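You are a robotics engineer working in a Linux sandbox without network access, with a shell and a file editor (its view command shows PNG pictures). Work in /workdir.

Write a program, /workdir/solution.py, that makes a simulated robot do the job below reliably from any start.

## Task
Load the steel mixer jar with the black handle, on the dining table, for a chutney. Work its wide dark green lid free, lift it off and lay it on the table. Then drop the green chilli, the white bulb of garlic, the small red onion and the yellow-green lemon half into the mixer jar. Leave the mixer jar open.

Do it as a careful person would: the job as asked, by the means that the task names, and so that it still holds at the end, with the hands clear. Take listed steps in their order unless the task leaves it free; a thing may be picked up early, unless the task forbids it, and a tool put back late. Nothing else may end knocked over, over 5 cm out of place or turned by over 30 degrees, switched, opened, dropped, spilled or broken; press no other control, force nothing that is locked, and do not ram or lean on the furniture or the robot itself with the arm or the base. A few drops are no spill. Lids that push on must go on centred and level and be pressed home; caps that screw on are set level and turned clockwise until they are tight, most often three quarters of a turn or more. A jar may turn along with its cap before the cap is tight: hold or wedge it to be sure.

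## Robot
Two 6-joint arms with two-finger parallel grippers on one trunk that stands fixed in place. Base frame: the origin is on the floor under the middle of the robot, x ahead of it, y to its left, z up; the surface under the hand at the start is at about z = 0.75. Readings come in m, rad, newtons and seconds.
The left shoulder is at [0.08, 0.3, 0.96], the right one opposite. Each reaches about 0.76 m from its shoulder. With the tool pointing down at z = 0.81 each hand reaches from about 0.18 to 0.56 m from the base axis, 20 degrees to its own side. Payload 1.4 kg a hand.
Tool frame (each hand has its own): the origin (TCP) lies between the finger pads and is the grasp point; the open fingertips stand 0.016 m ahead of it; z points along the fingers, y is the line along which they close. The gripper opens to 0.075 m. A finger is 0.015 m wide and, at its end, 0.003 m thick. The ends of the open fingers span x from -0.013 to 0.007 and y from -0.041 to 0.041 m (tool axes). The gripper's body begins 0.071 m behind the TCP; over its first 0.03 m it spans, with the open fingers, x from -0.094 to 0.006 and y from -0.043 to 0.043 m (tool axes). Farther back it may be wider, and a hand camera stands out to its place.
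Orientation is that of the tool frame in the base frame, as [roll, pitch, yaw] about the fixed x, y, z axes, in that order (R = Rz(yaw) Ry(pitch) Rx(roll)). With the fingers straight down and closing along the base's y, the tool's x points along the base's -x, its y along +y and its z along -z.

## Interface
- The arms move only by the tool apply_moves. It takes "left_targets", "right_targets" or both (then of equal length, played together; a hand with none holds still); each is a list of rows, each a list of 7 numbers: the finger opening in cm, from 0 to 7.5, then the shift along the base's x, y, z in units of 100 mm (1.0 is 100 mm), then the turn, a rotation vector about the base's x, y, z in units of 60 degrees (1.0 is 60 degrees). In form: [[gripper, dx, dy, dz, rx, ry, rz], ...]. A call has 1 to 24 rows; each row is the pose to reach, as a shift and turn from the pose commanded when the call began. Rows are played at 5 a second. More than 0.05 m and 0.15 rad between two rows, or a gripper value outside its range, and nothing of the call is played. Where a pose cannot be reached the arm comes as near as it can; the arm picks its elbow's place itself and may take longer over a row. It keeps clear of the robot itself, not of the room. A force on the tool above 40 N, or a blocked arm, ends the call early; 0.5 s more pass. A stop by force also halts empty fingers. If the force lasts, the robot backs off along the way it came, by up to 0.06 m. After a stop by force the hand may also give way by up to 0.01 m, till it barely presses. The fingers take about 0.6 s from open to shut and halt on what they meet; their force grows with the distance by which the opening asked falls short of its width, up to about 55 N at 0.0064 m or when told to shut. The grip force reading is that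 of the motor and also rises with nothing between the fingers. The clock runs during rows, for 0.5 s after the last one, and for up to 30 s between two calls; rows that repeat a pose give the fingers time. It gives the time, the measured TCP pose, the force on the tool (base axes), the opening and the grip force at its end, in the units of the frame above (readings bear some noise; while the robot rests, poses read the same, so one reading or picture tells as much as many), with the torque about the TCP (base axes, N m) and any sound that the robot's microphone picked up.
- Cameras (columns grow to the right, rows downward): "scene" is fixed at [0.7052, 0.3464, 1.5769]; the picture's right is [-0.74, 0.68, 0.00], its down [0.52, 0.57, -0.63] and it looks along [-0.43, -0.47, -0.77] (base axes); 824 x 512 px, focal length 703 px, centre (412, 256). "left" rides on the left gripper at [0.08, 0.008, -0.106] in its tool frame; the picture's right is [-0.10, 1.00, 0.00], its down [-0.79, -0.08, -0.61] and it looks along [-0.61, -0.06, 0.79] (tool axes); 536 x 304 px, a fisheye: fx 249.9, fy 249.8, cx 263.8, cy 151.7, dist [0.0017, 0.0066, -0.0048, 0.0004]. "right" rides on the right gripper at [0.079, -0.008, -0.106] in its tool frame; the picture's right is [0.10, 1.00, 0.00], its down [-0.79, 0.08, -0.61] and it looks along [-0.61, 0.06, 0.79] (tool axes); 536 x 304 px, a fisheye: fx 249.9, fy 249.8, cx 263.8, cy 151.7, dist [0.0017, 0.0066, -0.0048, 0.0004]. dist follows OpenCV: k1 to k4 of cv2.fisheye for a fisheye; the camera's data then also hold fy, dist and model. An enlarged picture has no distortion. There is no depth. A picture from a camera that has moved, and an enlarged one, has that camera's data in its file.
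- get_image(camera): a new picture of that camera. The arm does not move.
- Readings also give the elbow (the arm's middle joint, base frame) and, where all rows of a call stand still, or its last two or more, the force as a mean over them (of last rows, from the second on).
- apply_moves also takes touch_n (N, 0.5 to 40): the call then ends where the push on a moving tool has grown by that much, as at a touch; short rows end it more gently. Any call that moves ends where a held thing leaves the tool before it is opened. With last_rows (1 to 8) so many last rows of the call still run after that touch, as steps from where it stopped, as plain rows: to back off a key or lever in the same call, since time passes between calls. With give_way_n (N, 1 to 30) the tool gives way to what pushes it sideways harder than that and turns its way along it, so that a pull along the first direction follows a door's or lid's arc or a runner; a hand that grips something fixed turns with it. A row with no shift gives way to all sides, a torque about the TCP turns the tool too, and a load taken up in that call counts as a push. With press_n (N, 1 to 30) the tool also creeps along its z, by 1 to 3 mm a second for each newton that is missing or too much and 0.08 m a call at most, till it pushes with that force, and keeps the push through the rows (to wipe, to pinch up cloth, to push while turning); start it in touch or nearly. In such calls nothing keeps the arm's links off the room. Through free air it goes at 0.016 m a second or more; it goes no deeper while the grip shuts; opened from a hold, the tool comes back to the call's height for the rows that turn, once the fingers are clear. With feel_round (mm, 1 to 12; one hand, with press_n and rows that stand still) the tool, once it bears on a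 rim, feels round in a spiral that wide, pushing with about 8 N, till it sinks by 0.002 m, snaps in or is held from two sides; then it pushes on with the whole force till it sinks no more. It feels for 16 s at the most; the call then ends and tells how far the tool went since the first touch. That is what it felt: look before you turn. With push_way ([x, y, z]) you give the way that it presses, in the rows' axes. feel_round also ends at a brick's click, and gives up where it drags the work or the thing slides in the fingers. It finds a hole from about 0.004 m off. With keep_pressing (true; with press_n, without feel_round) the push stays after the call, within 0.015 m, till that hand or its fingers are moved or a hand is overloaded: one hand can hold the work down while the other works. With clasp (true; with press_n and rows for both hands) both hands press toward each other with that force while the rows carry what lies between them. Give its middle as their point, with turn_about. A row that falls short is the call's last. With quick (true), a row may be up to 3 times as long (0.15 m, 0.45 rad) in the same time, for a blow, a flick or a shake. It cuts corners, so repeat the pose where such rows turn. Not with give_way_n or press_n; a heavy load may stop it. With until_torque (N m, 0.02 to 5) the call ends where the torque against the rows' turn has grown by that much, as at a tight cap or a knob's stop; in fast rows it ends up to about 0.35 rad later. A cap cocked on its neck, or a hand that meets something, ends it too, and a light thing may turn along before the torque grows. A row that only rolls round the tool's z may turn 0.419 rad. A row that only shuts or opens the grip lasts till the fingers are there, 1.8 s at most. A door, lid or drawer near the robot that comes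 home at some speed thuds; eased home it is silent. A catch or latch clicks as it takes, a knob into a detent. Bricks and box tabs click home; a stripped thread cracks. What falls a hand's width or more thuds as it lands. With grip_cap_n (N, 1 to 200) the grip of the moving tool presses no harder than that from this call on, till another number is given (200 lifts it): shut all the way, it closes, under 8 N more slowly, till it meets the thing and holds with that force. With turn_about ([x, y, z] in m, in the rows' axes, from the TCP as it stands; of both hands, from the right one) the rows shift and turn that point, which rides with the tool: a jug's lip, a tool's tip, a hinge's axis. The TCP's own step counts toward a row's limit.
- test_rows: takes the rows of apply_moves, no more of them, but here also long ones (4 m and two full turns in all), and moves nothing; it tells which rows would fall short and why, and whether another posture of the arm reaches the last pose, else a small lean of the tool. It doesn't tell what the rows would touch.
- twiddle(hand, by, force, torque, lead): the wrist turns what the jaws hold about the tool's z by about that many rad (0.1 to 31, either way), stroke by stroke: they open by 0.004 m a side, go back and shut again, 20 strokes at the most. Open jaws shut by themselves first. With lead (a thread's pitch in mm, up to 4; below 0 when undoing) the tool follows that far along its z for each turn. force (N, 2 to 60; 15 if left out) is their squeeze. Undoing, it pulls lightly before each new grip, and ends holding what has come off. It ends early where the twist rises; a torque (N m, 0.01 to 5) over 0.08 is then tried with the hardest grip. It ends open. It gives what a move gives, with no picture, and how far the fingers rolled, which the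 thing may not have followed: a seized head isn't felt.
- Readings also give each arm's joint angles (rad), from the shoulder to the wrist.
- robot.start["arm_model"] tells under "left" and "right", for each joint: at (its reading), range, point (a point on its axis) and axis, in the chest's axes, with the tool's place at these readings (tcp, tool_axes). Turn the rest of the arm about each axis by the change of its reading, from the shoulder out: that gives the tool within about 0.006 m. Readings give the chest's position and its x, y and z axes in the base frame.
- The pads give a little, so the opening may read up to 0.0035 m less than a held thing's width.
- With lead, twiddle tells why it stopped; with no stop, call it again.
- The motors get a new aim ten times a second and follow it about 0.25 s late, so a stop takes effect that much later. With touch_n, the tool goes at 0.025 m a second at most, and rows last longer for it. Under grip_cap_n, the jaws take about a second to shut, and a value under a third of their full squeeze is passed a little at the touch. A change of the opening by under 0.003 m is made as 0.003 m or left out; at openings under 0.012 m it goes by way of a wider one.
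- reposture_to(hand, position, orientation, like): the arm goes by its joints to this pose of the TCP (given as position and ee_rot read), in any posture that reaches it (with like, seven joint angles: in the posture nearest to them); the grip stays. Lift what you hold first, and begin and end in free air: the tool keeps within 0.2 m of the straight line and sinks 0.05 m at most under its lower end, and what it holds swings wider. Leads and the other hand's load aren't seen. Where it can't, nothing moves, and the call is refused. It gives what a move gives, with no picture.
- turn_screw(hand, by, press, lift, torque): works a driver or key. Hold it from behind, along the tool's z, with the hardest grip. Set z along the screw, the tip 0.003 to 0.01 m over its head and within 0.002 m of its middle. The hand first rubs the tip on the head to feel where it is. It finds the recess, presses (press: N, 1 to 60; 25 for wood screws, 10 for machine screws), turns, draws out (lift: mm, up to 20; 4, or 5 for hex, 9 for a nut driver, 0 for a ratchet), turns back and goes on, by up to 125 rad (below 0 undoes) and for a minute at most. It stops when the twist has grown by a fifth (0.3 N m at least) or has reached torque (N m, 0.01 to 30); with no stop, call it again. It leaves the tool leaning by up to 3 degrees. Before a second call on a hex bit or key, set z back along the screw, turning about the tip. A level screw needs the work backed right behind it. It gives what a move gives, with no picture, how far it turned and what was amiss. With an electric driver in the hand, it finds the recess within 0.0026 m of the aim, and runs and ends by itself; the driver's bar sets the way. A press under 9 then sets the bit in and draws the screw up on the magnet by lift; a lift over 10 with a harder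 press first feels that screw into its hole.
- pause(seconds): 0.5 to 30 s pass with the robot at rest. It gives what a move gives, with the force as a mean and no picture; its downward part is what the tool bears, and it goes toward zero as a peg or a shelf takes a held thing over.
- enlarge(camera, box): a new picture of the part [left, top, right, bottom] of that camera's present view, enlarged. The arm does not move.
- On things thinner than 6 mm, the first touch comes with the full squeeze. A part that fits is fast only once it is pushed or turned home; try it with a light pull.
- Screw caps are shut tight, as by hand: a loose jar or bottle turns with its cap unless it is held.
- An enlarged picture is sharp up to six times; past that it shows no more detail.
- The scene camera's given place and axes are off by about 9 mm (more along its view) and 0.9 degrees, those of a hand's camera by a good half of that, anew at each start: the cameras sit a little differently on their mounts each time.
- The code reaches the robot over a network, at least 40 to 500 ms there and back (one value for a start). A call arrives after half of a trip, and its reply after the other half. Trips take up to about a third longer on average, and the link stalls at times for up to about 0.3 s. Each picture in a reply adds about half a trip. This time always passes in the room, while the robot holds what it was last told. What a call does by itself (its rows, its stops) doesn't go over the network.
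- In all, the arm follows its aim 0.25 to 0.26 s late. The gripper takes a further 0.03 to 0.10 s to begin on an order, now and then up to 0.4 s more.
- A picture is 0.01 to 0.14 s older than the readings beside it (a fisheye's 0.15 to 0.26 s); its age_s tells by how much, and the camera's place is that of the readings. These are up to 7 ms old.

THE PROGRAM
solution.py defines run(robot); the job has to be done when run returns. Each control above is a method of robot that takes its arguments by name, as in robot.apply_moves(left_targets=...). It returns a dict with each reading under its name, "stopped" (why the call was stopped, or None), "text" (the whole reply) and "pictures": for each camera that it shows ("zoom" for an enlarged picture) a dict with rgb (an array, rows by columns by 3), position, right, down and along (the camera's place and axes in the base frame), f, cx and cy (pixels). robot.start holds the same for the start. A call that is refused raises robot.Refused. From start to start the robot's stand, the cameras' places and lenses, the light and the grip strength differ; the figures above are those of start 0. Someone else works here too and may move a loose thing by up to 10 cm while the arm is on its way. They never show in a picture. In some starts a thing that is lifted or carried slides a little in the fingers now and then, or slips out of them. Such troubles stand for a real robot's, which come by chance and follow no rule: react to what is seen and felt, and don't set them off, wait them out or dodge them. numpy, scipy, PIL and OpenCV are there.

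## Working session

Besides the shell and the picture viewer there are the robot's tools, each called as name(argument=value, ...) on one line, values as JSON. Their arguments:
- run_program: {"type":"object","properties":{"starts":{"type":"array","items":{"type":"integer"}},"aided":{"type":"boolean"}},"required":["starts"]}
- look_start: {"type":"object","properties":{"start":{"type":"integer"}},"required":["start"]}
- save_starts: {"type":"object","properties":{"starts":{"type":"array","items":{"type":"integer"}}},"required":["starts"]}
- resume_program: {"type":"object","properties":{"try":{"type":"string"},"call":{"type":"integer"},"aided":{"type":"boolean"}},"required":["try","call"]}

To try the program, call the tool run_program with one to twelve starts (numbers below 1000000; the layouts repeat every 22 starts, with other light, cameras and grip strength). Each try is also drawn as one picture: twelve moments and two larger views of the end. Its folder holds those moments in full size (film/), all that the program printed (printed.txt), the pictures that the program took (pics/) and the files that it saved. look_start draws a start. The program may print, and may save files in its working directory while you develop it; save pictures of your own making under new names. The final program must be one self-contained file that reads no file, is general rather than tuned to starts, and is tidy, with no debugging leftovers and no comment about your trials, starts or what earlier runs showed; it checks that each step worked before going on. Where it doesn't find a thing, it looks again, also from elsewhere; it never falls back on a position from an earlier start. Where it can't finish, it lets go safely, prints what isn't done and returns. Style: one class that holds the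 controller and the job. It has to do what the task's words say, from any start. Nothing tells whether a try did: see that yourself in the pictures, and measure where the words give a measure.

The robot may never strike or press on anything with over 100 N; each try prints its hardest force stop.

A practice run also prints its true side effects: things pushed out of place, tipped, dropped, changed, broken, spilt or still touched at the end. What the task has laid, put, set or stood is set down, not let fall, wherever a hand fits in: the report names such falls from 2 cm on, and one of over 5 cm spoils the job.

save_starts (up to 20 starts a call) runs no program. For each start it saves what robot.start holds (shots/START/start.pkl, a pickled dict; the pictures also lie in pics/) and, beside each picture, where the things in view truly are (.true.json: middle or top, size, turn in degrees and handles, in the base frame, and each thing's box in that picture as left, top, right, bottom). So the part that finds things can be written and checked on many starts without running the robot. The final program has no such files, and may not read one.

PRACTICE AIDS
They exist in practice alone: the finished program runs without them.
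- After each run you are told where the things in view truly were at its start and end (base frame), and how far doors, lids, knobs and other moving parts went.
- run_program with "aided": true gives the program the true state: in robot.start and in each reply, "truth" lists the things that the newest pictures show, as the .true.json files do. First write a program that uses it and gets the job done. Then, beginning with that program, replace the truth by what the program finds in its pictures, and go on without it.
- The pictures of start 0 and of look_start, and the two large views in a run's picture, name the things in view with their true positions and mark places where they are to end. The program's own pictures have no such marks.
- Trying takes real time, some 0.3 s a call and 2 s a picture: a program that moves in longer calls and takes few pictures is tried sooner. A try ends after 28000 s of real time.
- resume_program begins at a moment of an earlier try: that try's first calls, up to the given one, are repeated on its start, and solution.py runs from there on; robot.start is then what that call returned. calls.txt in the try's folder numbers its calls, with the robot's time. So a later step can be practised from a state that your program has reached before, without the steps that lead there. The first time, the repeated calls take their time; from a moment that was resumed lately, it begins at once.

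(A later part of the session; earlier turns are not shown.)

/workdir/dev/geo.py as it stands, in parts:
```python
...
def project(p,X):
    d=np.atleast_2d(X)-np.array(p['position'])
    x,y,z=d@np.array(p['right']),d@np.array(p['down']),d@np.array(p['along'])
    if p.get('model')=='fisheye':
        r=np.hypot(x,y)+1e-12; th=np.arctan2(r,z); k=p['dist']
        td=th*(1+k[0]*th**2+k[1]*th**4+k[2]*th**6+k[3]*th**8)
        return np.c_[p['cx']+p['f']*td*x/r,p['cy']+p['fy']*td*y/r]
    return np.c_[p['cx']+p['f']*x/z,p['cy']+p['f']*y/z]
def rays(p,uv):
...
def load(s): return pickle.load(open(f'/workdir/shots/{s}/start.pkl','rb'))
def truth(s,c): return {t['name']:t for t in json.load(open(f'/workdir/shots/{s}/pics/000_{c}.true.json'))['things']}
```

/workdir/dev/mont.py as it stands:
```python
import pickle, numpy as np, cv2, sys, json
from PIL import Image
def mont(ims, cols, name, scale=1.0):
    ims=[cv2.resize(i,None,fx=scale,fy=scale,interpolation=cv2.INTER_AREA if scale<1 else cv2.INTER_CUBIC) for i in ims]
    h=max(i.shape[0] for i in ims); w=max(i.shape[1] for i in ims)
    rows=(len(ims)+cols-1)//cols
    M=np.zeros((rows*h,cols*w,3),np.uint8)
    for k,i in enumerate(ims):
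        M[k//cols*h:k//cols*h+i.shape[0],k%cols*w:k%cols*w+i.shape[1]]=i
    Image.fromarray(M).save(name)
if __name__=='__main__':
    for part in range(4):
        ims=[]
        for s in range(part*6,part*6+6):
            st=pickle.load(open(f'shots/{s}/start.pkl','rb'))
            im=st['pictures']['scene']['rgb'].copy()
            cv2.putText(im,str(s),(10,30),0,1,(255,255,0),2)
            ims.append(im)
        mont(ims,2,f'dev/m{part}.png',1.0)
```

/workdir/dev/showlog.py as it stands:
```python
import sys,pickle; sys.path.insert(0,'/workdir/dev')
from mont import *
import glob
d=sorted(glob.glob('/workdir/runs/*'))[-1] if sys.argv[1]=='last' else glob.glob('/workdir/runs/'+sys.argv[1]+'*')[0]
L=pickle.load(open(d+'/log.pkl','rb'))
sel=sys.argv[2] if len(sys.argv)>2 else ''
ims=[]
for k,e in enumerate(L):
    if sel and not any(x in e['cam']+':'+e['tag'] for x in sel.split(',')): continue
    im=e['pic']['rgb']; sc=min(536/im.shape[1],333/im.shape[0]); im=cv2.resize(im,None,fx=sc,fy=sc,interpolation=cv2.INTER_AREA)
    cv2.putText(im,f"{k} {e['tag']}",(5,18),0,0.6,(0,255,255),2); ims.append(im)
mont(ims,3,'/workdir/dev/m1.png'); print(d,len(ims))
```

run_program(starts=[0,1,2], aided=true)

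```text
start 0: the program ran to its end; ended at 165 s after 152 calls; force stops 0; side effects: mixer jar tipped; mixer jar was pushed out of place; picture: runs/006_start0/film.png
truly, at the start (base frame, m): mixer jar middle [0.52, 0.097, 0.834], turned 90.0 degrees; green chilli middle [0.36, 0.191, 0.755], turned -90.0 degrees; garlic middle [0.36, -0.07, 0.769], turned -90.0 degrees; onion middle [0.34, 0.06, 0.773], turned -90.0 degrees; lemon half middle [0.33, -0.17, 0.76], turned -90.0 degrees; steel plate middle [0.58, -0.29, 0.762], turned 102.0 degrees; mixer jar lid middle [0.52, 0.07, 0.93], turned 90.0 degrees; steel bowl middle [0.63, -0.34, 0.773], turned 157.0 degrees; steel tumbler middle [0.8, -0.4, 0.8], turned -90.0 degrees
truly, at the end (base frame, m): mixer jar middle [0.42, 0.183, 0.796], turned 53.0 degrees; green chilli middle [0.34, 0.283, 0.755], turned 0.0 degrees; garlic middle [0.367, -0.366, 0.77], turned -116.0 degrees; onion middle [0.349, 0.065, 0.774], turned -86.0 degrees; lemon half middle [0.542, 0.222, 0.76], turned -58.0 degrees; mixer jar lid middle [0.333, 0.225, 0.82], turned 53.0 degrees; steel plate middle [0.58, -0.29, 0.762], turned 102.0 degrees; steel bowl middle [0.63, -0.34, 0.773], turned 157.0 degrees; steel tumbler middle [0.8, -0.4, 0.8], turned -90.0 degrees
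truly, parts that move: spice mill drawer slides from 0 (shut) to 70 (open) mm: 0 at the start, 0 to 0 on the way, 0 at the end
.0] M [0.07, 0.01, -0.02] w 0.0749 g 0.1 stop stopped in row 8 (right hand): the force on the tool changed by as much as was asked; the commanded pose now lies on the row's line, as far along as the tool got  thud
garlic shut right t 89.6 p [0.3554, -0.0757, 0.773] F [-0.5, 0.4, 0.9] M [0.01, -0.03, -0.03] w 0.0421 g 8.9 stop None  thud
garlic up right t 90.6 p [0.3556, -0.0752, 0.8302] F [3.7, 3.0, -2.5] M [-0.02, -0.05, 0.03] w 0.0421 g 9.0 stop None  thud
garlic in right t 97.9 p [0.402, 0.1583, 0.9276] F [3.8, 5.8, 2.0] M [-0.1, 0.05, 0.0] w 0.0421 g 8.7 stop None  thud
  stopped: stopped in row 2 (left hand): the force on the tool changed by as much as was asked; the commanded pose now lies on the row's line, as far along as the tool got
onion touch left t 113.6 p [0.3398, 0.0545, 0.7954] F [-0.3, -0.7, 0.6] M [-0.01, 0.08, -0.01] w 0.0746 g 0.1 stop stopped in row 2 (left hand): the force on the tool changed by as much as was asked; the commanded pose now lies on the row's line, as far along as the tool got  thud
onion shut left t 117.5 p [0.3374, 0.0564, 0.8026] F [0.3, -1.0, 0.4] M [-0.01, 0.0, 0.0] w 0.0476 g 10.7 stop None  thud
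  stopped: stopped in row 2 (left hand): the held thing left the tool; the commanded pose is now the measured one
onion up left t 119.3 p [0.3395, 0.0548, 0.8636] F [-0.1, 1.0, -0.6] M [0.0, -0.03, 0.01] w 0.0265 g 0.0 stop stopped in row 2 (left hand): the held thing left the tool; the commanded pose is now the measured one  thud
onion in left t 126.6 p [0.4065, 0.1603, 0.9299] F [-0.3, -1.3, 3.7] M [0.02, 0.13, 0.0] w 0.0 g 6.5 stop None  thud
lemon half MOVED later [-0.023  0.05   0.   ]
  stopped: stopped in row 7 (right hand): the force on the tool changed by as much as was asked; the commanded pose now lies on the row's line, as far along as the tool got
lemon half touch right t 142.6 p [0.3057, -0.1203, 0.7699] F [1.1, 0.7, -0.6] M [0.02, -0.02, 0.02] w 0.0749 g 0.1 stop stopped in row 7 (right hand): the force on the tool changed by as much as was asked; the commanded pose now lies on the row's line, as far along as the tool got  thud
lemon half shut right t 147.6 p [0.3063, -0.1208, 0.7702] F [2.4, 0.6, -0.3] M [0.01, -0.01, 0.0] w 0.0304 g 11.2 stop None  thud
lemon half up right t 148.6 p [0.3038, -0.1226, 0.8294] F [2.0, 1.4, -3.1] M [0.03, -0.03, 0.04] w 0.0304 g 11.7 stop None  thud
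lemon half in right t 156.2 p [0.4045, 0.1606, 0.916] F [4.7, 7.3, 0.6] M [-0.09, 0.06, -0.06] w 0.0304 g 11.3 stop None  thud

start 1: the program ran to its end; ended at 199 s after 150 calls; force stops 1, the hardest at 40 N; side effects: none; picture: runs/006_start1/film.png
truly, at the start (base frame, m): mixer jar middle [0.47, 0.047, 0.834], turned 90.0 degrees; green chilli middle [0.31, 0.141, 0.755], turned -90.0 degrees; garlic middle [0.31, -0.12, 0.769], turned -90.0 degrees; onion middle [0.29, 0.01, 0.773], turned -90.0 degrees; lemon half middle [0.28, -0.22, 0.76], turned -90.0 degrees; steel plate middle [0.53, -0.34, 0.762], turned 102.0 degrees; steel bowl middle [0.58, -0.39, 0.773], turned 157.0 degrees; mixer jar lid middle [0.47, 0.02, 0.93], turned 90.0 degrees; steel tumbler middle [0.75, -0.45, 0.8], turned -90.0 degrees; jar lid middle [0.79, -0.16, 0.811], turned -99.0 degrees; plastic jar middle [0.79, -0.16, 0.783], turned -99.0 degrees
truly, at the end (base frame, m): mixer jar middle [0.468, 0.048, 0.834], turned 81.0 degrees; green chilli middle [0.561, -0.04, 0.755], turned -92.0 degrees; garlic middle [0.612, 0.165, 0.769], turned 6.0 degrees; onion middle [0.497, -0.02, 0.945], turned -101.0 degrees; lemon half middle [0.419, -0.118, 0.763], turned 180.0 degrees; steel plate middle [0.53, -0.34, 0.762], turned 102.0 degrees; steel bowl middle [0.58, -0.39, 0.773], turned 157.0 degrees; mixer jar lid middle [0.463, 0.021, 0.93], turned 81.0 degrees; steel tumbler middle [0.75, -0.45, 0.8], turned -90.0 degrees; jar lid middle [0.79, -0.16, 0.811], turned -99.0 degrees
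truly, parts that move: spice mill crank turns from 0 (shut) to 360 (open) degrees: 0 at the start, 0 to 0 on the way, 0 at the end; spice mill drawer slides from 0 (shut) to 70 (open) mm: 0 at the start, 0 to 0 on the way, 0 at the end
 as far along as the tool got  
garlic shut right t 113.6 p [0.3063, -0.1224, 0.7731] F [0.5, 0.5, 0.6] M [0.0, -0.02, 0.0] w 0.0426 g 13.5 stop None  
garlic up right t 114.8 p [0.3063, -0.1229, 0.8308] F [1.7, 1.6, -1.8] M [0.02, -0.03, -0.01] w 0.0426 g 14.3 stop None  
garlic in right t 123.5 p [0.4792, 0.0327, 0.9555] F [0.6, 0.5, 5.6] M [-0.09, 0.09, -0.06] w 0.0424 g 13.6 stop None  
  stopped: stopped in row 3 (left hand): the force on the tool changed by as much as was asked; the commanded pose now lies on the row's line, as far along as the tool got
onion touch left t 141.3 p [0.2875, 0.013, 0.7829] F [1.5, -4.1, -1.2] M [0.06, 0.04, 0.05] w 0.075 g 0.2 stop stopped in row 3 (left hand): the force on the tool changed by as much as was asked; the commanded pose now lies on the row's line, as far along as the tool got  thud
onion shut left t 146.0 p [0.2861, 0.0161, 0.7933] F [-0.7, -0.5, 0.7] M [-0.02, 0.02, -0.06] w 0.0483 g 12.6 stop None  thud
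onion up left t 147.2 p [0.2862, 0.0166, 0.8505] F [-0.1, 0.2, -3.1] M [-0.06, 0.0, 0.01] w 0.0483 g 12.2 stop None  thud
onion in left t 156.0 p [0.4851, 0.0057, 0.9679] F [1.3, -0.6, 8.0] M [-0.03, 0.01, 0.0] w 0.0483 g 13.0 stop None  thud
  stopped: stopped in row 9 (right hand): the force on the tool changed by as much as was asked; the commanded pose now lies on the row's line, as far along as the tool got
lemon half touch right t 172.6 p [0.2803, -0.2191, 0.7657] F [0.6, 1.1, -1.3] M [-0.02, 0.04, 0.0] w 0.0745 g 0.0 stop stopped in row 9 (right hand): the force on the tool changed by as much as was asked; the commanded pose now lies on the row's line, as far along as the tool got  thud
lemon half shut right t 178.6 p [0.2775, -0.2218, 0.767] F [-0.8, 0.0, -0.7] M [0.01, -0.01, -0.02] w 0.0321 g 12.2 stop None  thud
lemon half up right t 179.8 p [0.2755, -0.2226, 0.8239] F [0.5, -0.5, -2.8] M [0.03, -0.05, 0.04] w 0.0321 g 12.0 stop None  thud
  stopped: stopped in row 4 (right hand): the held thing left the tool; the commanded pose is now the measured one
  stopped: stopped in row 2 (right hand): the force on the tool passed its limit at 40 N (the readings are from after the stop); the commanded pose is now the measured one
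lemon half in right t 190.8 p [0.4651, 0.023, 0.9548] F [-0.6, -0.6, 1.1] M [0.0, 0.06, 0.02] w 0.0 g 0.0 stop stopped in row 2 (right hand): the force on the tool passed its limit at 40 N (the readings are from after the stop); the commanded pose is now the measured one  thud

start 2: the program ran to its end; ended at 165 s after 150 calls; force stops 0; side effects: mixer jar tipped; mixer jar was pushed out of place; picture: runs/006_start2/film.png
truly, at the start (base frame, m): mixer jar middle [0.52, 0.047, 0.834], turned 90.0 degrees; green chilli middle [0.36, 0.141, 0.755], turned -90.0 degrees; garlic middle [0.36, -0.12, 0.769], turned -90.0 degrees; onion middle [0.34, 0.01, 0.773], turned -90.0 degrees; lemon half middle [0.33, -0.22, 0.76], turned -90.0 degrees; steel plate middle [0.58, -0.34, 0.762], turned 102.0 degrees; steel bowl middle [0.63, -0.39, 0.773], turned 157.0 degrees; mixer jar lid middle [0.52, 0.02, 0.93], turned 90.0 degrees; steel tumbler middle [0.8, -0.45, 0.8], turned -90.0 degrees
truly, at the end (base frame, m): mixer jar middle [0.434, 0.129, 0.798], turned 55.0 degrees; green chilli middle [0.361, 0.147, 0.755], turned -95.0 degrees; garlic middle [0.362, -0.119, 0.769], turned -92.0 degrees; onion middle [0.41, -0.35, 0.773], turned 100.0 degrees; lemon half middle [0.33, -0.219, 0.76], turned -90.0 degrees; mixer jar lid middle [0.346, 0.169, 0.824], turned 55.0 degrees; steel plate middle [0.58, -0.34, 0.762], turned 102.0 degrees; steel bowl middle [0.63, -0.39, 0.773], turned 157.0 degrees
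truly, parts that move: spice mill drawer slides from 0 (shut) to 70 (open) mm: 0 at the start, 0 to 0 on the way, 0 at the end; spice mill crank turns from 0 (shut) to 360 (open) degrees: 0 at the start, 0 to 0 on the way, 0 at the end
): the force on the tool changed by as much as was asked; the commanded pose now lies on the row's line, as far along as the tool got
garlic touch right t 85.0 p [0.3564, -0.1217, 0.7867] F [1.2, 0.8, 0.2] M [-0.01, 0.0, 0.02] w 0.075 g 0.0 stop stopped in row 2 (right hand): the force on the tool changed by as much as was asked; the commanded pose now lies on the row's line, as far along as the tool got  
garlic shut right t 91.9 p [0.3563, -0.1234, 0.8053] F [1.1, 0.0, -0.2] M [-0.05, 0.05, 0.01] w 0.0 g 7.7 stop stopped in row 3 (right hand): the held thing left the tool; the commanded pose is now the measured one  
garlic up right t 92.9 p [0.3547, -0.125, 0.8606] F [0.6, -0.8, -2.9] M [0.02, -0.08, 0.02] w 0.0 g 7.9 stop None  
garlic in right t 100.1 p [0.4178, 0.1085, 0.9289] F [-1.7, -2.3, 2.3] M [-0.08, 0.02, -0.01] w 0.0 g 7.5 stop None  
  stopped: stopped in row 7 (left hand): the force on the tool changed by as much as was asked; the commanded pose now lies on the row's line, as far along as the tool got
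onion touch left t 116.6 p [0.3382, 0.0071, 0.7721] F [0.5, 0.5, 0.8] M [0.04, 0.0, 0.0] w 0.075 g 0.0 stop stopped in row 7 (left hand): the force on the tool changed by as much as was asked; the commanded pose now lies on the row's line, as far along as the tool got  
onion shut left t 120.4 p [0.3348, 0.0095, 0.7805] F [0.5, -0.6, -1.0] M [0.05, 0.02, -0.02] w 0.0526 g 14.5 stop None  
onion up left t 121.4 p [0.3351, 0.01, 0.837] F [-1.6, 2.3, -4.0] M [-0.1, -0.03, 0.03] w 0.0526 g 14.8 stop None  
onion in left t 129.2 p [0.419, 0.1054, 0.9298] F [-1.7, 0.5, 0.8] M [0.08, 0.08, -0.03] w 0.0526 g 15.9 stop None  
  stopped: stopped in row 3 (right hand): the force on the tool changed by as much as was asked; the commanded pose now lies on the row's line, as far along as the tool got
lemon half touch right t 142.4 p [0.3282, -0.2204, 0.785] F [1.2, 0.6, -1.5] M [-0.04, -0.02, -0.03] w 0.075 g 0.1 stop stopped in row 3 (right hand): the force on the tool changed by as much as was asked; the commanded pose now lies on the row's line, as far along as the tool got  thud
lemon half shut right t 149.1 p [0.3253, -0.222, 0.7873] F [0.3, 0.0, -0.9] M [0.02, -0.06, 0.0] w 0.0011 g 0.0 stop None  thud
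lemon half up right t 150.1 p [0.324, -0.2225, 0.845] F [-0.3, -0.4, -2.6] M [0.0, -0.08, 0.03] w 0.0011 g 0.1 stop None  thud
lemon half in right t 157.9 p [0.4188, 0.1077, 0.9297] F [2.3, 2.2, 2.4] M [-0.01, 0.11, 0.01] w 0.0011 g 0.1 stop None  thud
```

```bash
cd /workdir; for d in runs/006*; do echo $d; cut -c1-150 $d/printed.txt | head -9; done; python3 dev/showlog.py 006_start0 h_,k_,shut,pop
```

```text
runs/006_start0
shut left t 16.0 p [0.5232, 0.182, 0.846] F [-2.8, 1.2, 1.8] M [0.05, -0.19, -0.01] w 0.0177 g 54.8 stop None  
  stopped: stopped in row 1 (right hand): the force on the tool changed by as much as was asked; the commanded pose now lies on the row's line, as far
touch right t 22.1 p [0.5354, 0.0767, 0.9795] F [0.1, 0.0, -0.8] M [0.01, -0.02, -0.01] w 0.0749 g 0.1 stop stopped in row 1 (right hand): the force o
shut right t 23.6 p [0.5345, 0.0756, 0.9841] F [-6.9, -4.8, -3.0] M [0.03, -0.06, 0.04] w 0.0 g 38.5 stop None  
POP 3 None None F before [-7.93, -6.12, -3.21] left off [-0.0007  0.0004 -0.0137] drift [ 0.0009 -0.0005 -0.0019] [0.0004 0.0009 0.0259]
  stopped: stopped in row 2 (right hand): the force on the tool changed by as much as was asked; the commanded pose now lies on the row's line, as far
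lid touch right t 34.2 p [0.658, -0.025, 0.8729] F [0.5, 0.7, 0.1] M [0.0, 0.03, -0.02] w 0.0 g 38.2 stop stopped in row 2 (right hand): the force on 
  stopped: stopped in row 7 (left hand): the force on the tool changed by as much as was asked; the commanded pose now lies on the row's line, as far 
green chilli touch left t 56.8 p [0.3591, 0.1918, 0.7697] F [0.6, 0.0, 0.6] M [0.04, 0.03, 0.0] w 0.04 g 0.0 stop stopped in row 7 (left hand): the fo
runs/006_start1
shut left t 19.7 p [0.4707, 0.1301, 0.8456] F [-2.9, 0.9, 1.0] M [-0.2, -0.04, -0.07] w 0.0176 g 51.0 stop None  
  stopped: stopped in row 9 (right hand): the force on the tool changed by as much as was asked; the commanded pose now lies on the row's line, as far
touch right t 28.5 p [0.4705, 0.0235, 0.9572] F [-3.3, -2.6, -1.6] M [0.05, -0.02, 0.02] w 0.075 g 0.1 stop stopped in row 9 (right hand): the force o
shut right t 30.6 p [0.4732, 0.0249, 0.9622] F [-0.3, 0.7, -0.5] M [-0.01, 0.02, 0.01] w 0.0 g 39.3 stop None  
POP 4 None None F before [-2.08, -1.77, -1.08] left off [-0.0004  0.0006 -0.017 ] drift [ 0.0004 -0.0004 -0.0019] [-0.0007 -0.0005  0.0236]
  stopped: stopped in row 6 (right hand): the force on the tool changed by as much as was asked; the commanded pose now lies on the row's line, as far
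lid touch right t 47.3 p [0.6205, -0.0964, 0.829] F [0.9, 0.1, -0.8] M [-0.01, -0.04, -0.03] w 0.0 g 39.6 stop stopped in row 6 (right hand): the forc
  stopped: stopped in row 8 (left hand): the force on the tool changed by as much as was asked; the commanded pose now lies on the row's line, as far 
green chilli touch left t 74.4 p [0.3094, 0.1411, 0.7684] F [-0.5, -0.3, 0.3] M [0.0, 0.04, -0.01] w 0.0399 g 0.1 stop stopped in row 8 (left hand): t
runs/006_start2
shut left t 16.8 p [0.5245, 0.131, 0.8466] F [0.6, 0.4, 1.9] M [0.05, -0.03, 0.06] w 0.0176 g 58.9 stop None  
  stopped: stopped in row 3 (right hand): the force on the tool changed by as much as was asked; the commanded pose now lies on the row's line, as far
touch right t 23.1 p [0.5249, 0.0246, 0.9764] F [-6.5, -5.4, -3.4] M [0.07, 0.01, 0.01] w 0.075 g 0.1 stop stopped in row 3 (right hand): the force on
shut right t 24.7 p [0.5265, 0.0255, 0.9825] F [-3.5, -1.1, -0.4] M [0.02, 0.0, 0.01] w 0.0 g 44.9 stop None  
POP 3 None None F before [-4.82, -3.52, -1.72] left off [-0.0001  0.0002 -0.0143] drift [ 0.0002 -0.0002 -0.0014] [-0.0009 -0.0001  0.0246]
  stopped: stopped in row 3 (right hand): the force on the tool changed by as much as was asked; the commanded pose now lies on the row's line, as far
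lid touch right t 35.9 p [0.6751, -0.0966, 0.8494] F [-4.4, -1.6, -1.1] M [0.0, -0.02, 0.0] w 0.0 g 44.6 stop stopped in row 3 (right hand): the force
  stopped: stopped in row 4 (left hand): the force on the tool changed by as much as was asked; the commanded pose now lies on the row's line, as far 
green chilli touch left t 58.3 p [0.3569, 0.1425, 0.7809] F [-3.0, 2.5, -0.3] M [-0.03, -0.06, -0.07] w 0.0398 g 0.1 stop stopped in row 4 (left hand)
/workdir/runs/006_start0 10
```

View /workdir/dev/m1.png

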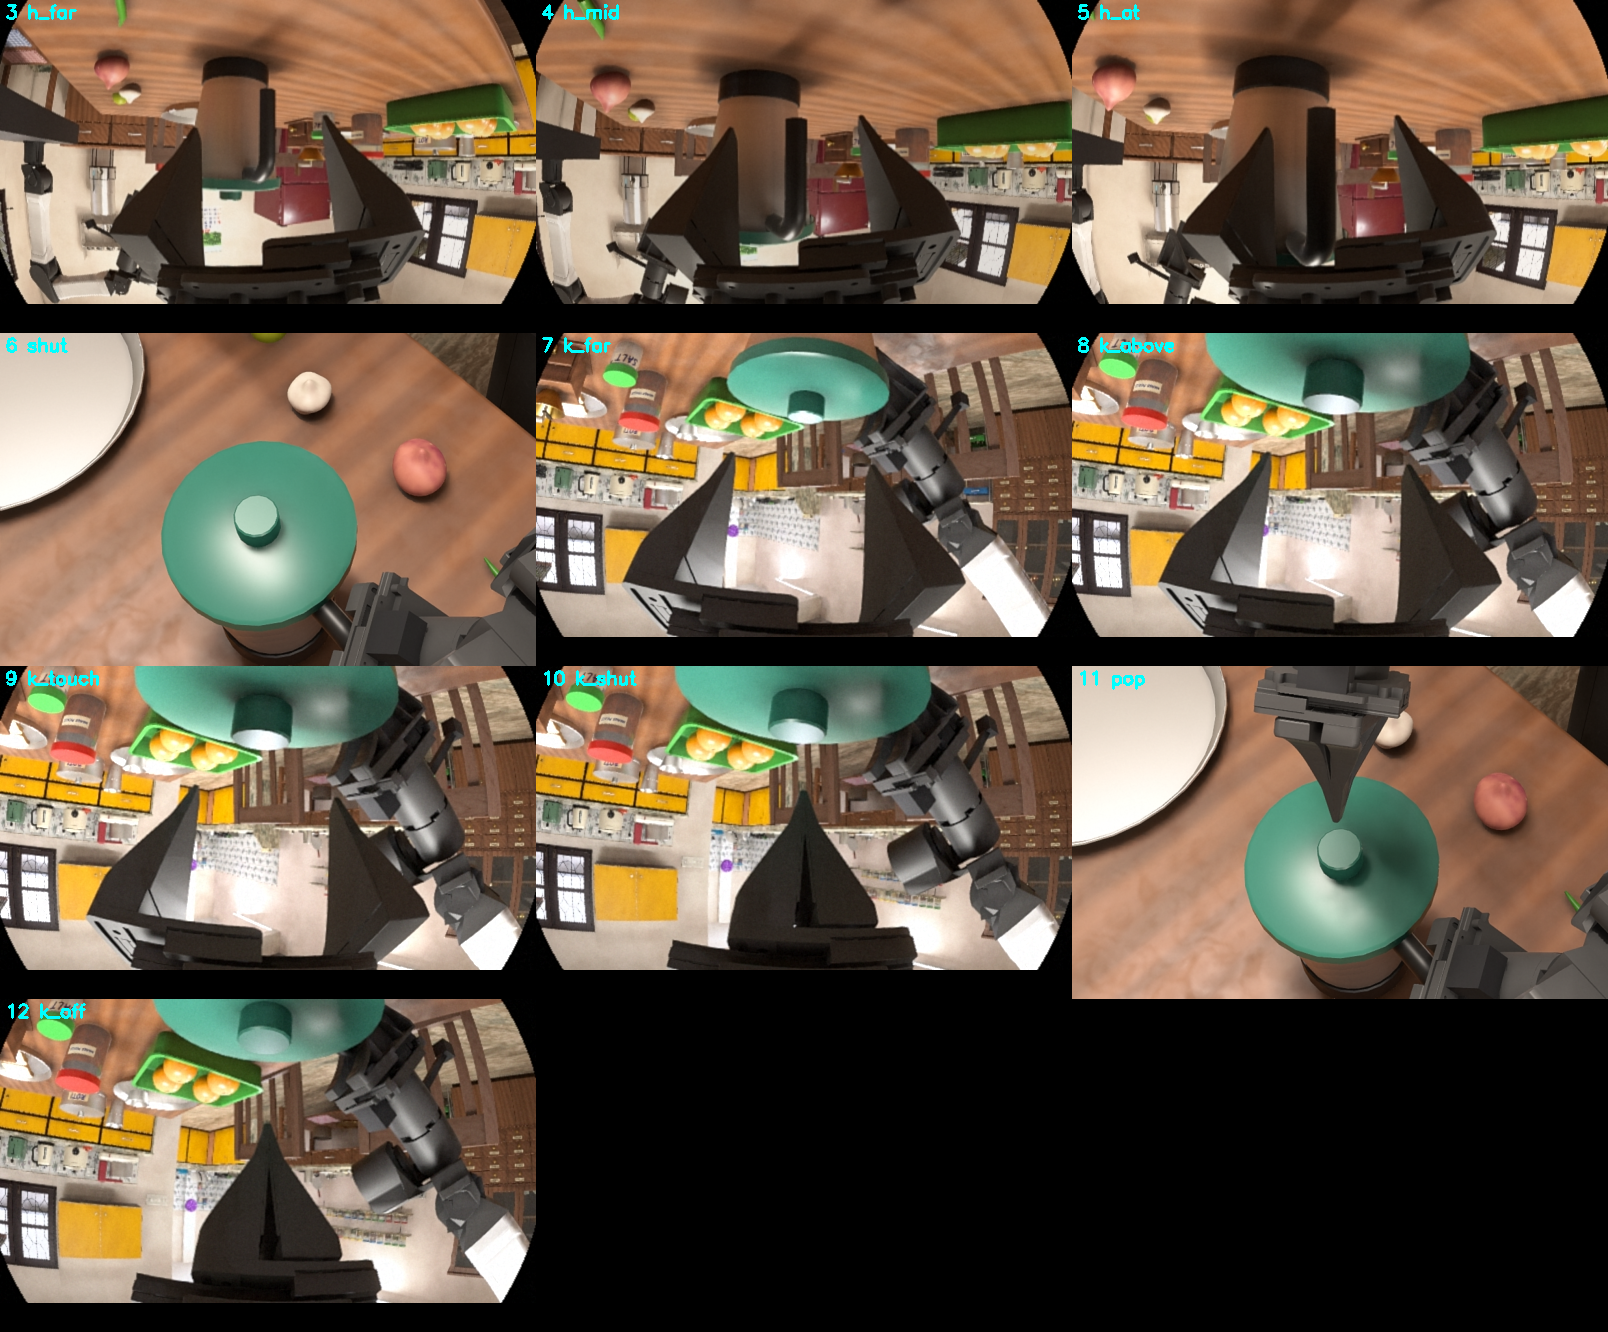

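```bash
cd /workdir; python3 dev/showlog.py 006_start0 sv,released,open,chilli,garlic_hi,garlic_lo,garlic_at; python3 - <<'E'
import pickle
for r in ('006_start0','006_start2'):
    last=None
    for e in pickle.load(open(f'/workdir/runs/{r}/log.pkl','rb')):
        t=[x for x in e['truth'] if x['name']=='mixer jar']
        if t and (t[0]['centre'],t[0]['tilt'])!=last: last=(t[0]['centre'],t[0]['tilt']); print(r,e['tag'],last,t[0]['yaw'])
E
```

```text
/workdir/runs/006_start0 15
006_start0 sv1 ([0.52, 0.097, 0.834], 0) 90.0
006_start0 shut ([0.528, 0.099, 0.837], 4) 88.0
006_start0 k_touch ([0.528, 0.099, 0.837], 3) 88.0
006_start0 pop ([0.529, 0.098, 0.836], 2) 88.0
006_start0 lid_touch ([0.529, 0.098, 0.835], 2) 87.0
006_start0 released ([0.526, 0.097, 0.834], 0) 87.0
006_start0 green chilli_j3 ([0.497, 0.103, 0.838], 8) 89.0
006_start0 garlic_hi ([0.416, 0.179, 0.796], 83) 56.0
006_start0 onion_at ([0.42, 0.183, 0.796], 83) 53.0
006_start2 sv1 ([0.52, 0.047, 0.834], 0) 90.0
006_start2 shut ([0.524, 0.05, 0.835], 1) 86.0
006_start2 k_far ([0.523, 0.05, 0.835], 1) 86.0
006_start2 pop ([0.525, 0.05, 0.834], 1) 85.0
006_start2 lid_down ([0.525, 0.05, 0.834], 0) 85.0
006_start2 released ([0.524, 0.049, 0.834], 0) 85.0
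006_start2 green chilli_j3 ([0.508, 0.053, 0.841], 12) 85.0
006_start2 garlic_hi ([0.433, 0.13, 0.798], 81) 54.0
006_start2 onion_hi ([0.431, 0.126, 0.798], 82) 57.0
006_start2 onion_at ([0.434, 0.129, 0.798], 82) 55.0
```

View /workdir/dev/m1.png

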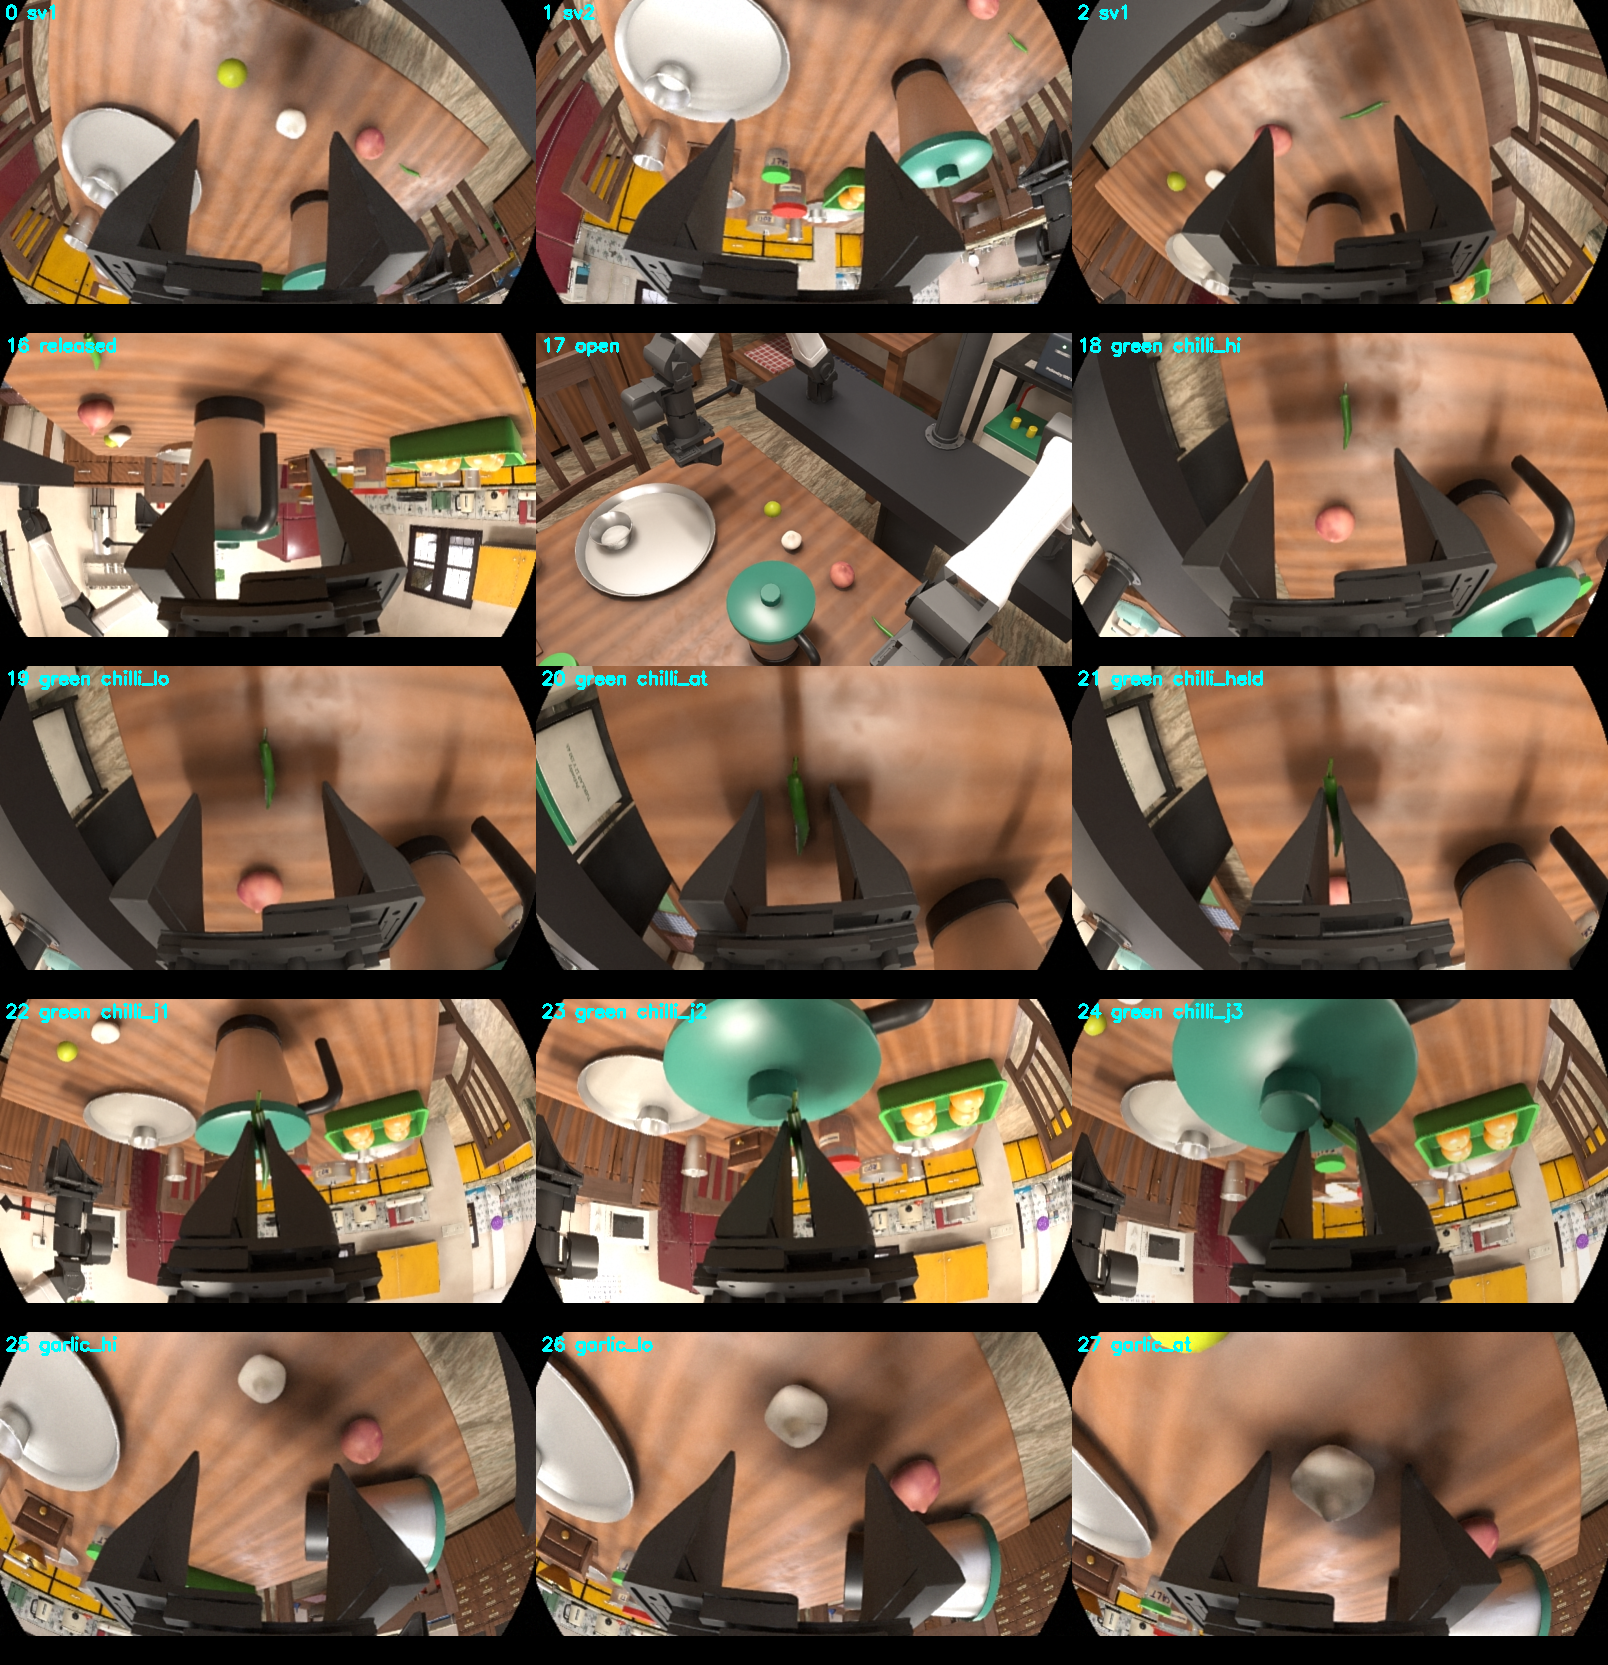

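```bash
cd /workdir; cat > dev/colstat.py <<'E'
import sys; sys.path.insert(0,'/workdir/dev')
from geo import *
from PIL import Image
np.set_printoptions(precision=2,suppress=True,linewidth=200)
def lc(px):
    px=px.astype(float)+4; return np.c_[np.log(px[:,0]/px[:,1]),np.log(px[:,2]/px[:,1]),np.log(px.mean(1))]
S={}
for s in range(40):
    st=load(s)
    for c in('scene','left','right'):
        p=st['pictures'][c]; T=truth(s,c); im=p['rgb']; H,W=im.shape[:2]
        g=np.array([[x,y,0.75] for x in np.arange(0.27,0.42,0.01) for y in np.arange(-0.3,0.25,0.01)])
        u=project(p,g).round().astype(int); u=u[(u[:,0]>=0)&(u[:,0]<W)&(u[:,1]>=0)&(u[:,1]<H)]
        tb=np.median(lc(im[u[:,1],u[:,0]]),0)
        S.setdefault(('table',c),[]).append(tb)
        for n in('garlic','onion','lemon half','mixer jar lid','green chilli'):
            if n not in T: continue
            b=T[n]['box']
            if min(b[0],b[1])<1 or b[2]>W-1 or b[3]>H-1: continue
            cx,cy=(b[0]+b[2])/2,(b[1]+b[3])/2; w,h=(b[2]-b[0])*0.18,(b[3]-b[1])*0.18
            if n=='green chilli': w=h=1
            px=im[int(cy-h):int(cy+h)+1,int(cx-w):int(cx+w)+1].reshape(-1,3)
            S.setdefault((n,c),[]).append(np.r_[np.median(lc(px),0),np.median(lc(px),0)-tb])
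for k,v in sorted(S.items()):
    v=np.array(v); print(k,len(v),'p15',np.percentile(v,15,0),'med',np.median(v,0),'p85',np.percentile(v,85,0), ('min',v.min(0),v.max(0)) if k[0]=='table' else '')
E
python3 dev/colstat.py; python3 dev/showlog.py 006_start1 sv,onion_hi,onion_lo,onion_at,onion_held,half_hi,half_lo,half_at,half_held,garlic_held
```

```text
/workdir/runs/006_start1 12Traceback (most recent call last):
  File "/workdir/dev/colstat.py", line 18, in <module>
    b=T[n]['box']
      ~~~~^^^^^^^
KeyError: 'box'
```

View /workdir/dev/m1.png

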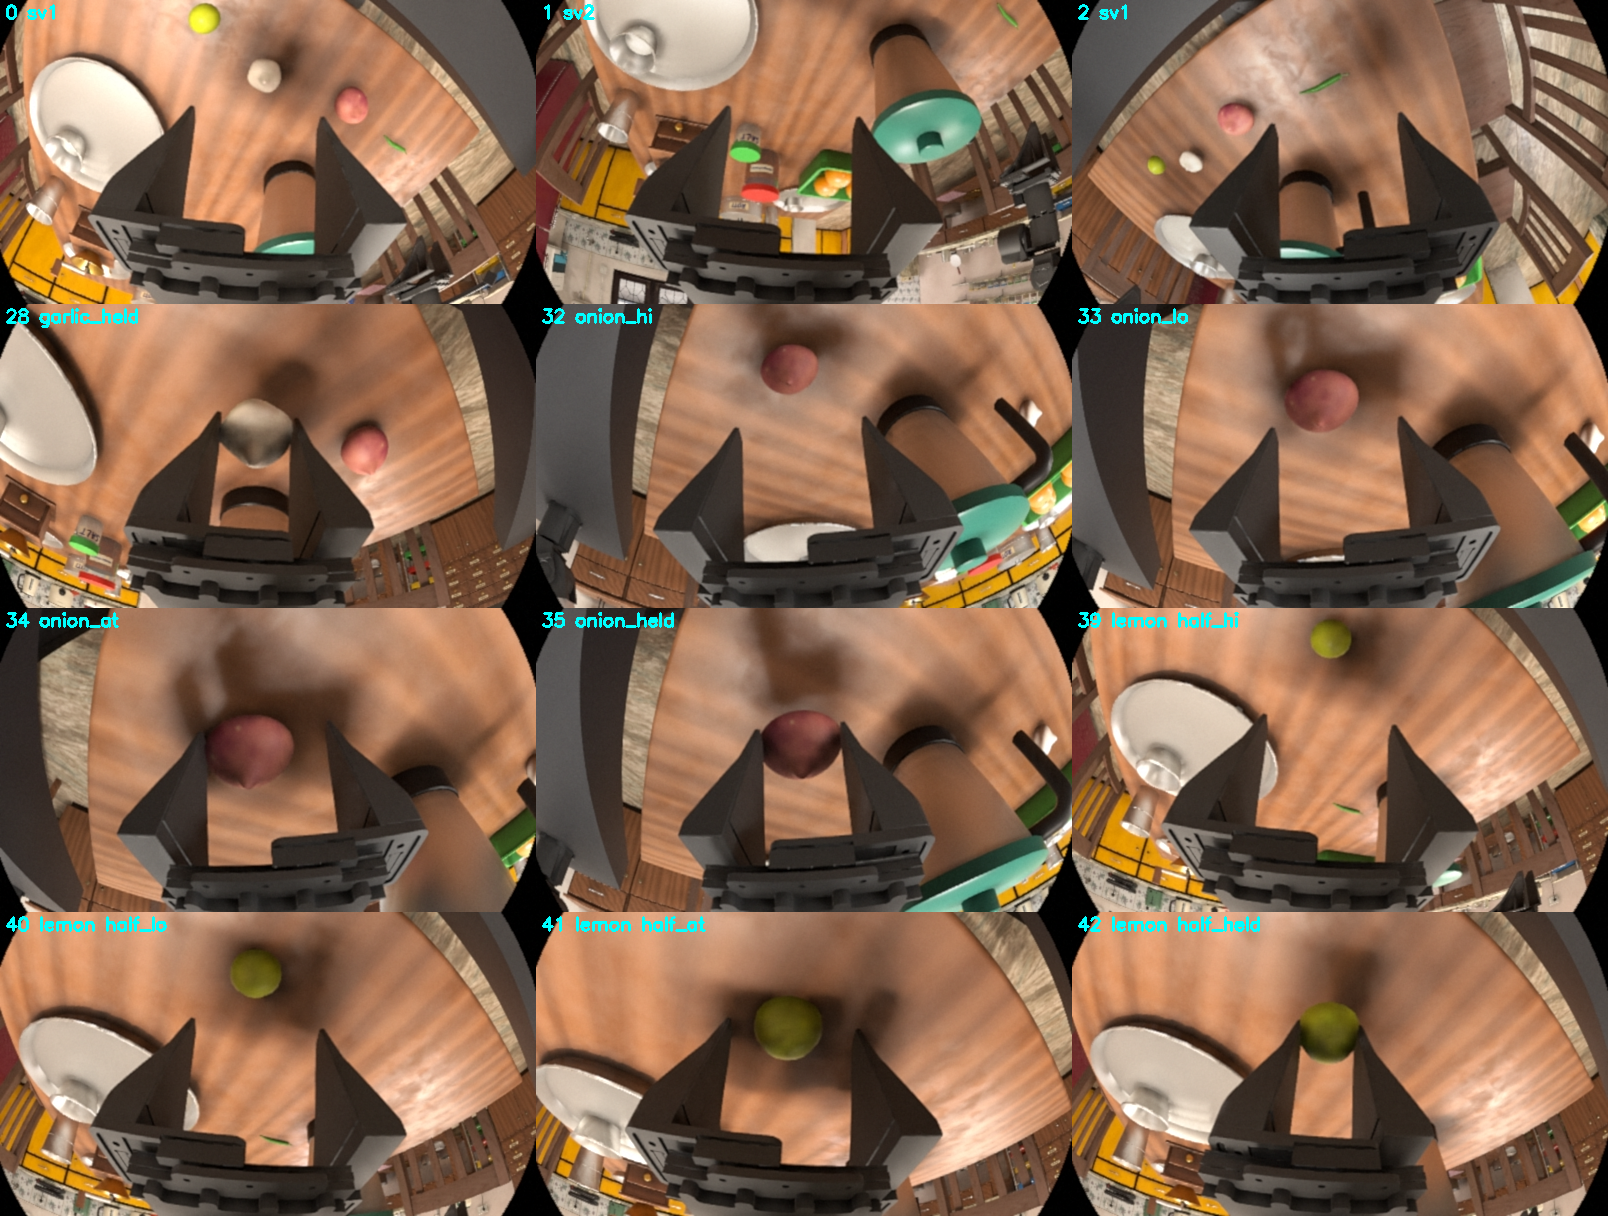

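```bash
cd /workdir; sed -i "s/if n not in T: continue/if n not in T or 'box' not in T[n]: continue/" dev/colstat.py; python3 dev/colstat.py
```

```text
('garlic', 'left') 4 p15 [ 0.03 -0.09  5.41 -0.27  0.17  0.48] med [ 0.05 -0.08  5.45 -0.26  0.18  0.48] p85 [ 0.07 -0.07  5.48 -0.26  0.18  0.5 ] 
('garlic', 'right') 35 p15 [-0.01 -0.04  5.46 -0.32  0.2   0.47] med [ 0.   -0.01  5.54 -0.31  0.22  0.53] p85 [ 0.01  0.    5.55 -0.29  0.25  0.57] 
('garlic', 'scene') 40 p15 [-0.   -0.11  5.4  -0.35  0.17  0.62] med [ 0.02 -0.08  5.48 -0.32  0.22  0.66] p85 [ 0.07 -0.04  5.53 -0.28  0.24  0.7 ] 
('green chilli', 'left') 35 p15 [-0.4  -0.73  4.84 -0.7  -0.5  -0.13] med [-0.37 -0.65  4.92 -0.68 -0.43 -0.09] p85 [-0.34 -0.59  5.   -0.65 -0.35 -0.04] 
('green chilli', 'right') 6 p15 [-0.34 -0.82  4.6  -0.64 -0.55 -0.3 ] med [-0.3  -0.74  4.74 -0.62 -0.5  -0.24] p85 [-0.28 -0.69  4.86 -0.6  -0.44 -0.21] 
('green chilli', 'scene') 40 p15 [-0.36 -0.74  4.73 -0.71 -0.44 -0.05] med [-0.3  -0.59  4.89 -0.64 -0.31  0.08] p85 [-0.21 -0.46  5.08 -0.59 -0.16  0.29] 
('lemon half', 'right') 8 p15 [-0.02 -1.36  5.07 -0.34 -1.1   0.11] med [-0.01 -1.29  5.14 -0.33 -1.03  0.14] p85 [-0.   -1.26  5.25 -0.31 -1.01  0.16] 
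('lemon half', 'scene') 40 p15 [-0.06 -1.25  4.97 -0.38 -0.96  0.2 ] med [-0.02 -1.2   5.03 -0.37 -0.9   0.24] p85 [ 0.   -1.15  5.11 -0.35 -0.87  0.28] 
('mixer jar lid', 'left') 5 p15 [-0.55 -0.19  4.81 -0.84  0.08 -0.16] med [-0.51 -0.15  4.82 -0.83  0.09 -0.13] p85 [-0.46 -0.14  4.89 -0.8   0.1  -0.1 ] 
('mixer jar lid', 'right') 1 p15 [-0.44 -0.14  4.73 -0.76  0.1  -0.16] med [-0.44 -0.14  4.73 -0.76  0.1  -0.16] p85 [-0.44 -0.14  4.73 -0.76  0.1  -0.16] 
('mixer jar lid', 'scene') 38 p15 [-0.61 -0.16  4.83 -0.94  0.12  0.06] med [-0.53 -0.14  4.94 -0.88  0.14  0.12] p85 [-0.42 -0.12  5.04 -0.77  0.16  0.21] 
('onion', 'left') 32 p15 [ 0.48 -0.12  5.    0.18  0.13  0.03] med [ 0.51 -0.09  5.07  0.19  0.14  0.06] p85 [ 0.52 -0.07  5.14  0.21  0.16  0.08] 
('onion', 'right') 27 p15 [ 0.45 -0.12  5.07  0.16  0.14  0.12] med [ 0.51 -0.09  5.12  0.2   0.15  0.15] p85 [ 0.54 -0.07  5.21  0.22  0.17  0.17] 
('onion', 'scene') 37 p15 [ 0.36 -0.15  5.05  0.02  0.13  0.32] med [ 0.41 -0.13  5.19  0.05  0.17  0.37] p85 [ 0.46 -0.11  5.24  0.11  0.18  0.4 ] 
('table', 'left') 40 p15 [ 0.29 -0.26  4.95] med [ 0.31 -0.24  5.01] p85 [ 0.33 -0.21  5.08] ('min', array([ 0.25, -0.3 ,  4.9 ]), array([ 0.4 , -0.2 ,  5.23]))
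('table', 'right') 40 p15 [ 0.28 -0.27  4.89] med [ 0.31 -0.24  4.99] p85 [ 0.34 -0.22  5.08] ('min', array([ 0.23, -0.29,  4.85]), array([ 0.36, -0.21,  5.19]))
('table', 'scene') 40 p15 [ 0.3  -0.31  4.71] med [ 0.35 -0.29  4.8 ] p85 [ 0.38 -0.25  4.88] ('min', array([ 0.25, -0.42,  4.63]), array([ 0.4 , -0.21,  4.95]))
```

```bash
cd /workdir; cat > dev/tips.py <<'E'
import sys; sys.path.insert(0,'/workdir/dev')
from geo import *
from mont import mont
np.set_printoptions(precision=4,suppress=True,linewidth=200)
def tips(p,st,c):
    im=cv2.GaussianBlur(p['rgb'],(0,0),0.7).astype(float); mx=im.max(2); mn=im.min(2)
    m=((mx<125)&((mx-mn)<0.16*mx+6)).astype(np.uint8)
    m=cv2.morphologyEx(m,cv2.MORPH_OPEN,np.ones((2,2),np.uint8))
    R=Rot.from_euler('xyz',st[c+'_ee_rot']).as_matrix(); out=[]
    for sg in(-1,1):
        u=project(p,st[c+'_position']+R@[0.007,sg*0.039,0.016])[0].round().astype(int)
        w=m[u[1]-28:u[1]+60,u[0]-45:u[0]+45]
        n,lab,stt,_=cv2.connectedComponentsWithStats(w)
        k=1+np.argmax(stt[1:,4]); ys,xs=np.nonzero(lab==k); t=ys.min()
        out.append([xs[ys<=t+2].mean()+u[0]-45,t+u[1]-28])
    return np.array(out),R
if __name__=='__main__':
  ims=[];D={'left':[],'right':[]}
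  for s in range(40):
    st=load(s)
    for c in('left','right'):
        p=st['pictures'][c]; t,R=tips(p,st,c)
        r=rays(p,t)@R; o=R.T@(p['position']-st[c+'_position'])
        # distance at which the two rays are 0.078 apart, with equal x
        A=np.c_[r[0],-r[1]]; lam=np.linalg.lstsq(A,[0,-0.078,0],rcond=None)[0]
        d=0.078/np.linalg.norm(r[0]*np.linalg.norm([0.007,-0.039,0.016]-o)-r[1]*np.linalg.norm([0.007,0.039,0.016]-o))
        P=[o+d*r[i]*np.linalg.norm([0.007,sg*0.039,0.016]-o) for i,sg in enumerate((-1,1))]
        D[c].append(np.r_[(P[0]+P[1])/2*1000,np.degrees((P[1]-P[0])@p['down']@np.eye(1) if 0 else (P[1]-P[0])@(R.T@p['down'])/0.078),t.ravel()])
        if s<24:
            im=cv2.resize(p['rgb'][90:170,160:370],None,fx=1.25,fy=1.25)
            for q in t: cv2.circle(im,(int((q[0]-160+.5)*1.25),int((q[1]-90+.5)*1.25)),1,(0,255,255),-1)
            ims.append(im)
  mont(ims,6,'/workdir/dev/m1.png')
  for c in D:
    a=np.array(D[c]); print(c,'med',np.median(a,0).round(1),'\n   mad',(1.48*np.median(abs(a-np.median(a,0)),0)).round(1),'\n   max',abs(a-np.median(a,0)).max(0).round(1))
E
python3 dev/tips.py
```

```text
Traceback (most recent call last):
  File "/workdir/dev/tips.py", line 22, in <module>
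    p=st['pictures'][c]; t,R=tips(p,st,c)
                             ~~~~^^^^^^^^
  File "/workdir/dev/tips.py", line 14, in tips
    k=1+np.argmax(stt[1:,4]); ys,xs=np.nonzero(lab==k); t=ys.min()
        ~~~~~~~~~^^^^^^^^^^^
ValueError: attempt to get argmax of an empty sequence
```

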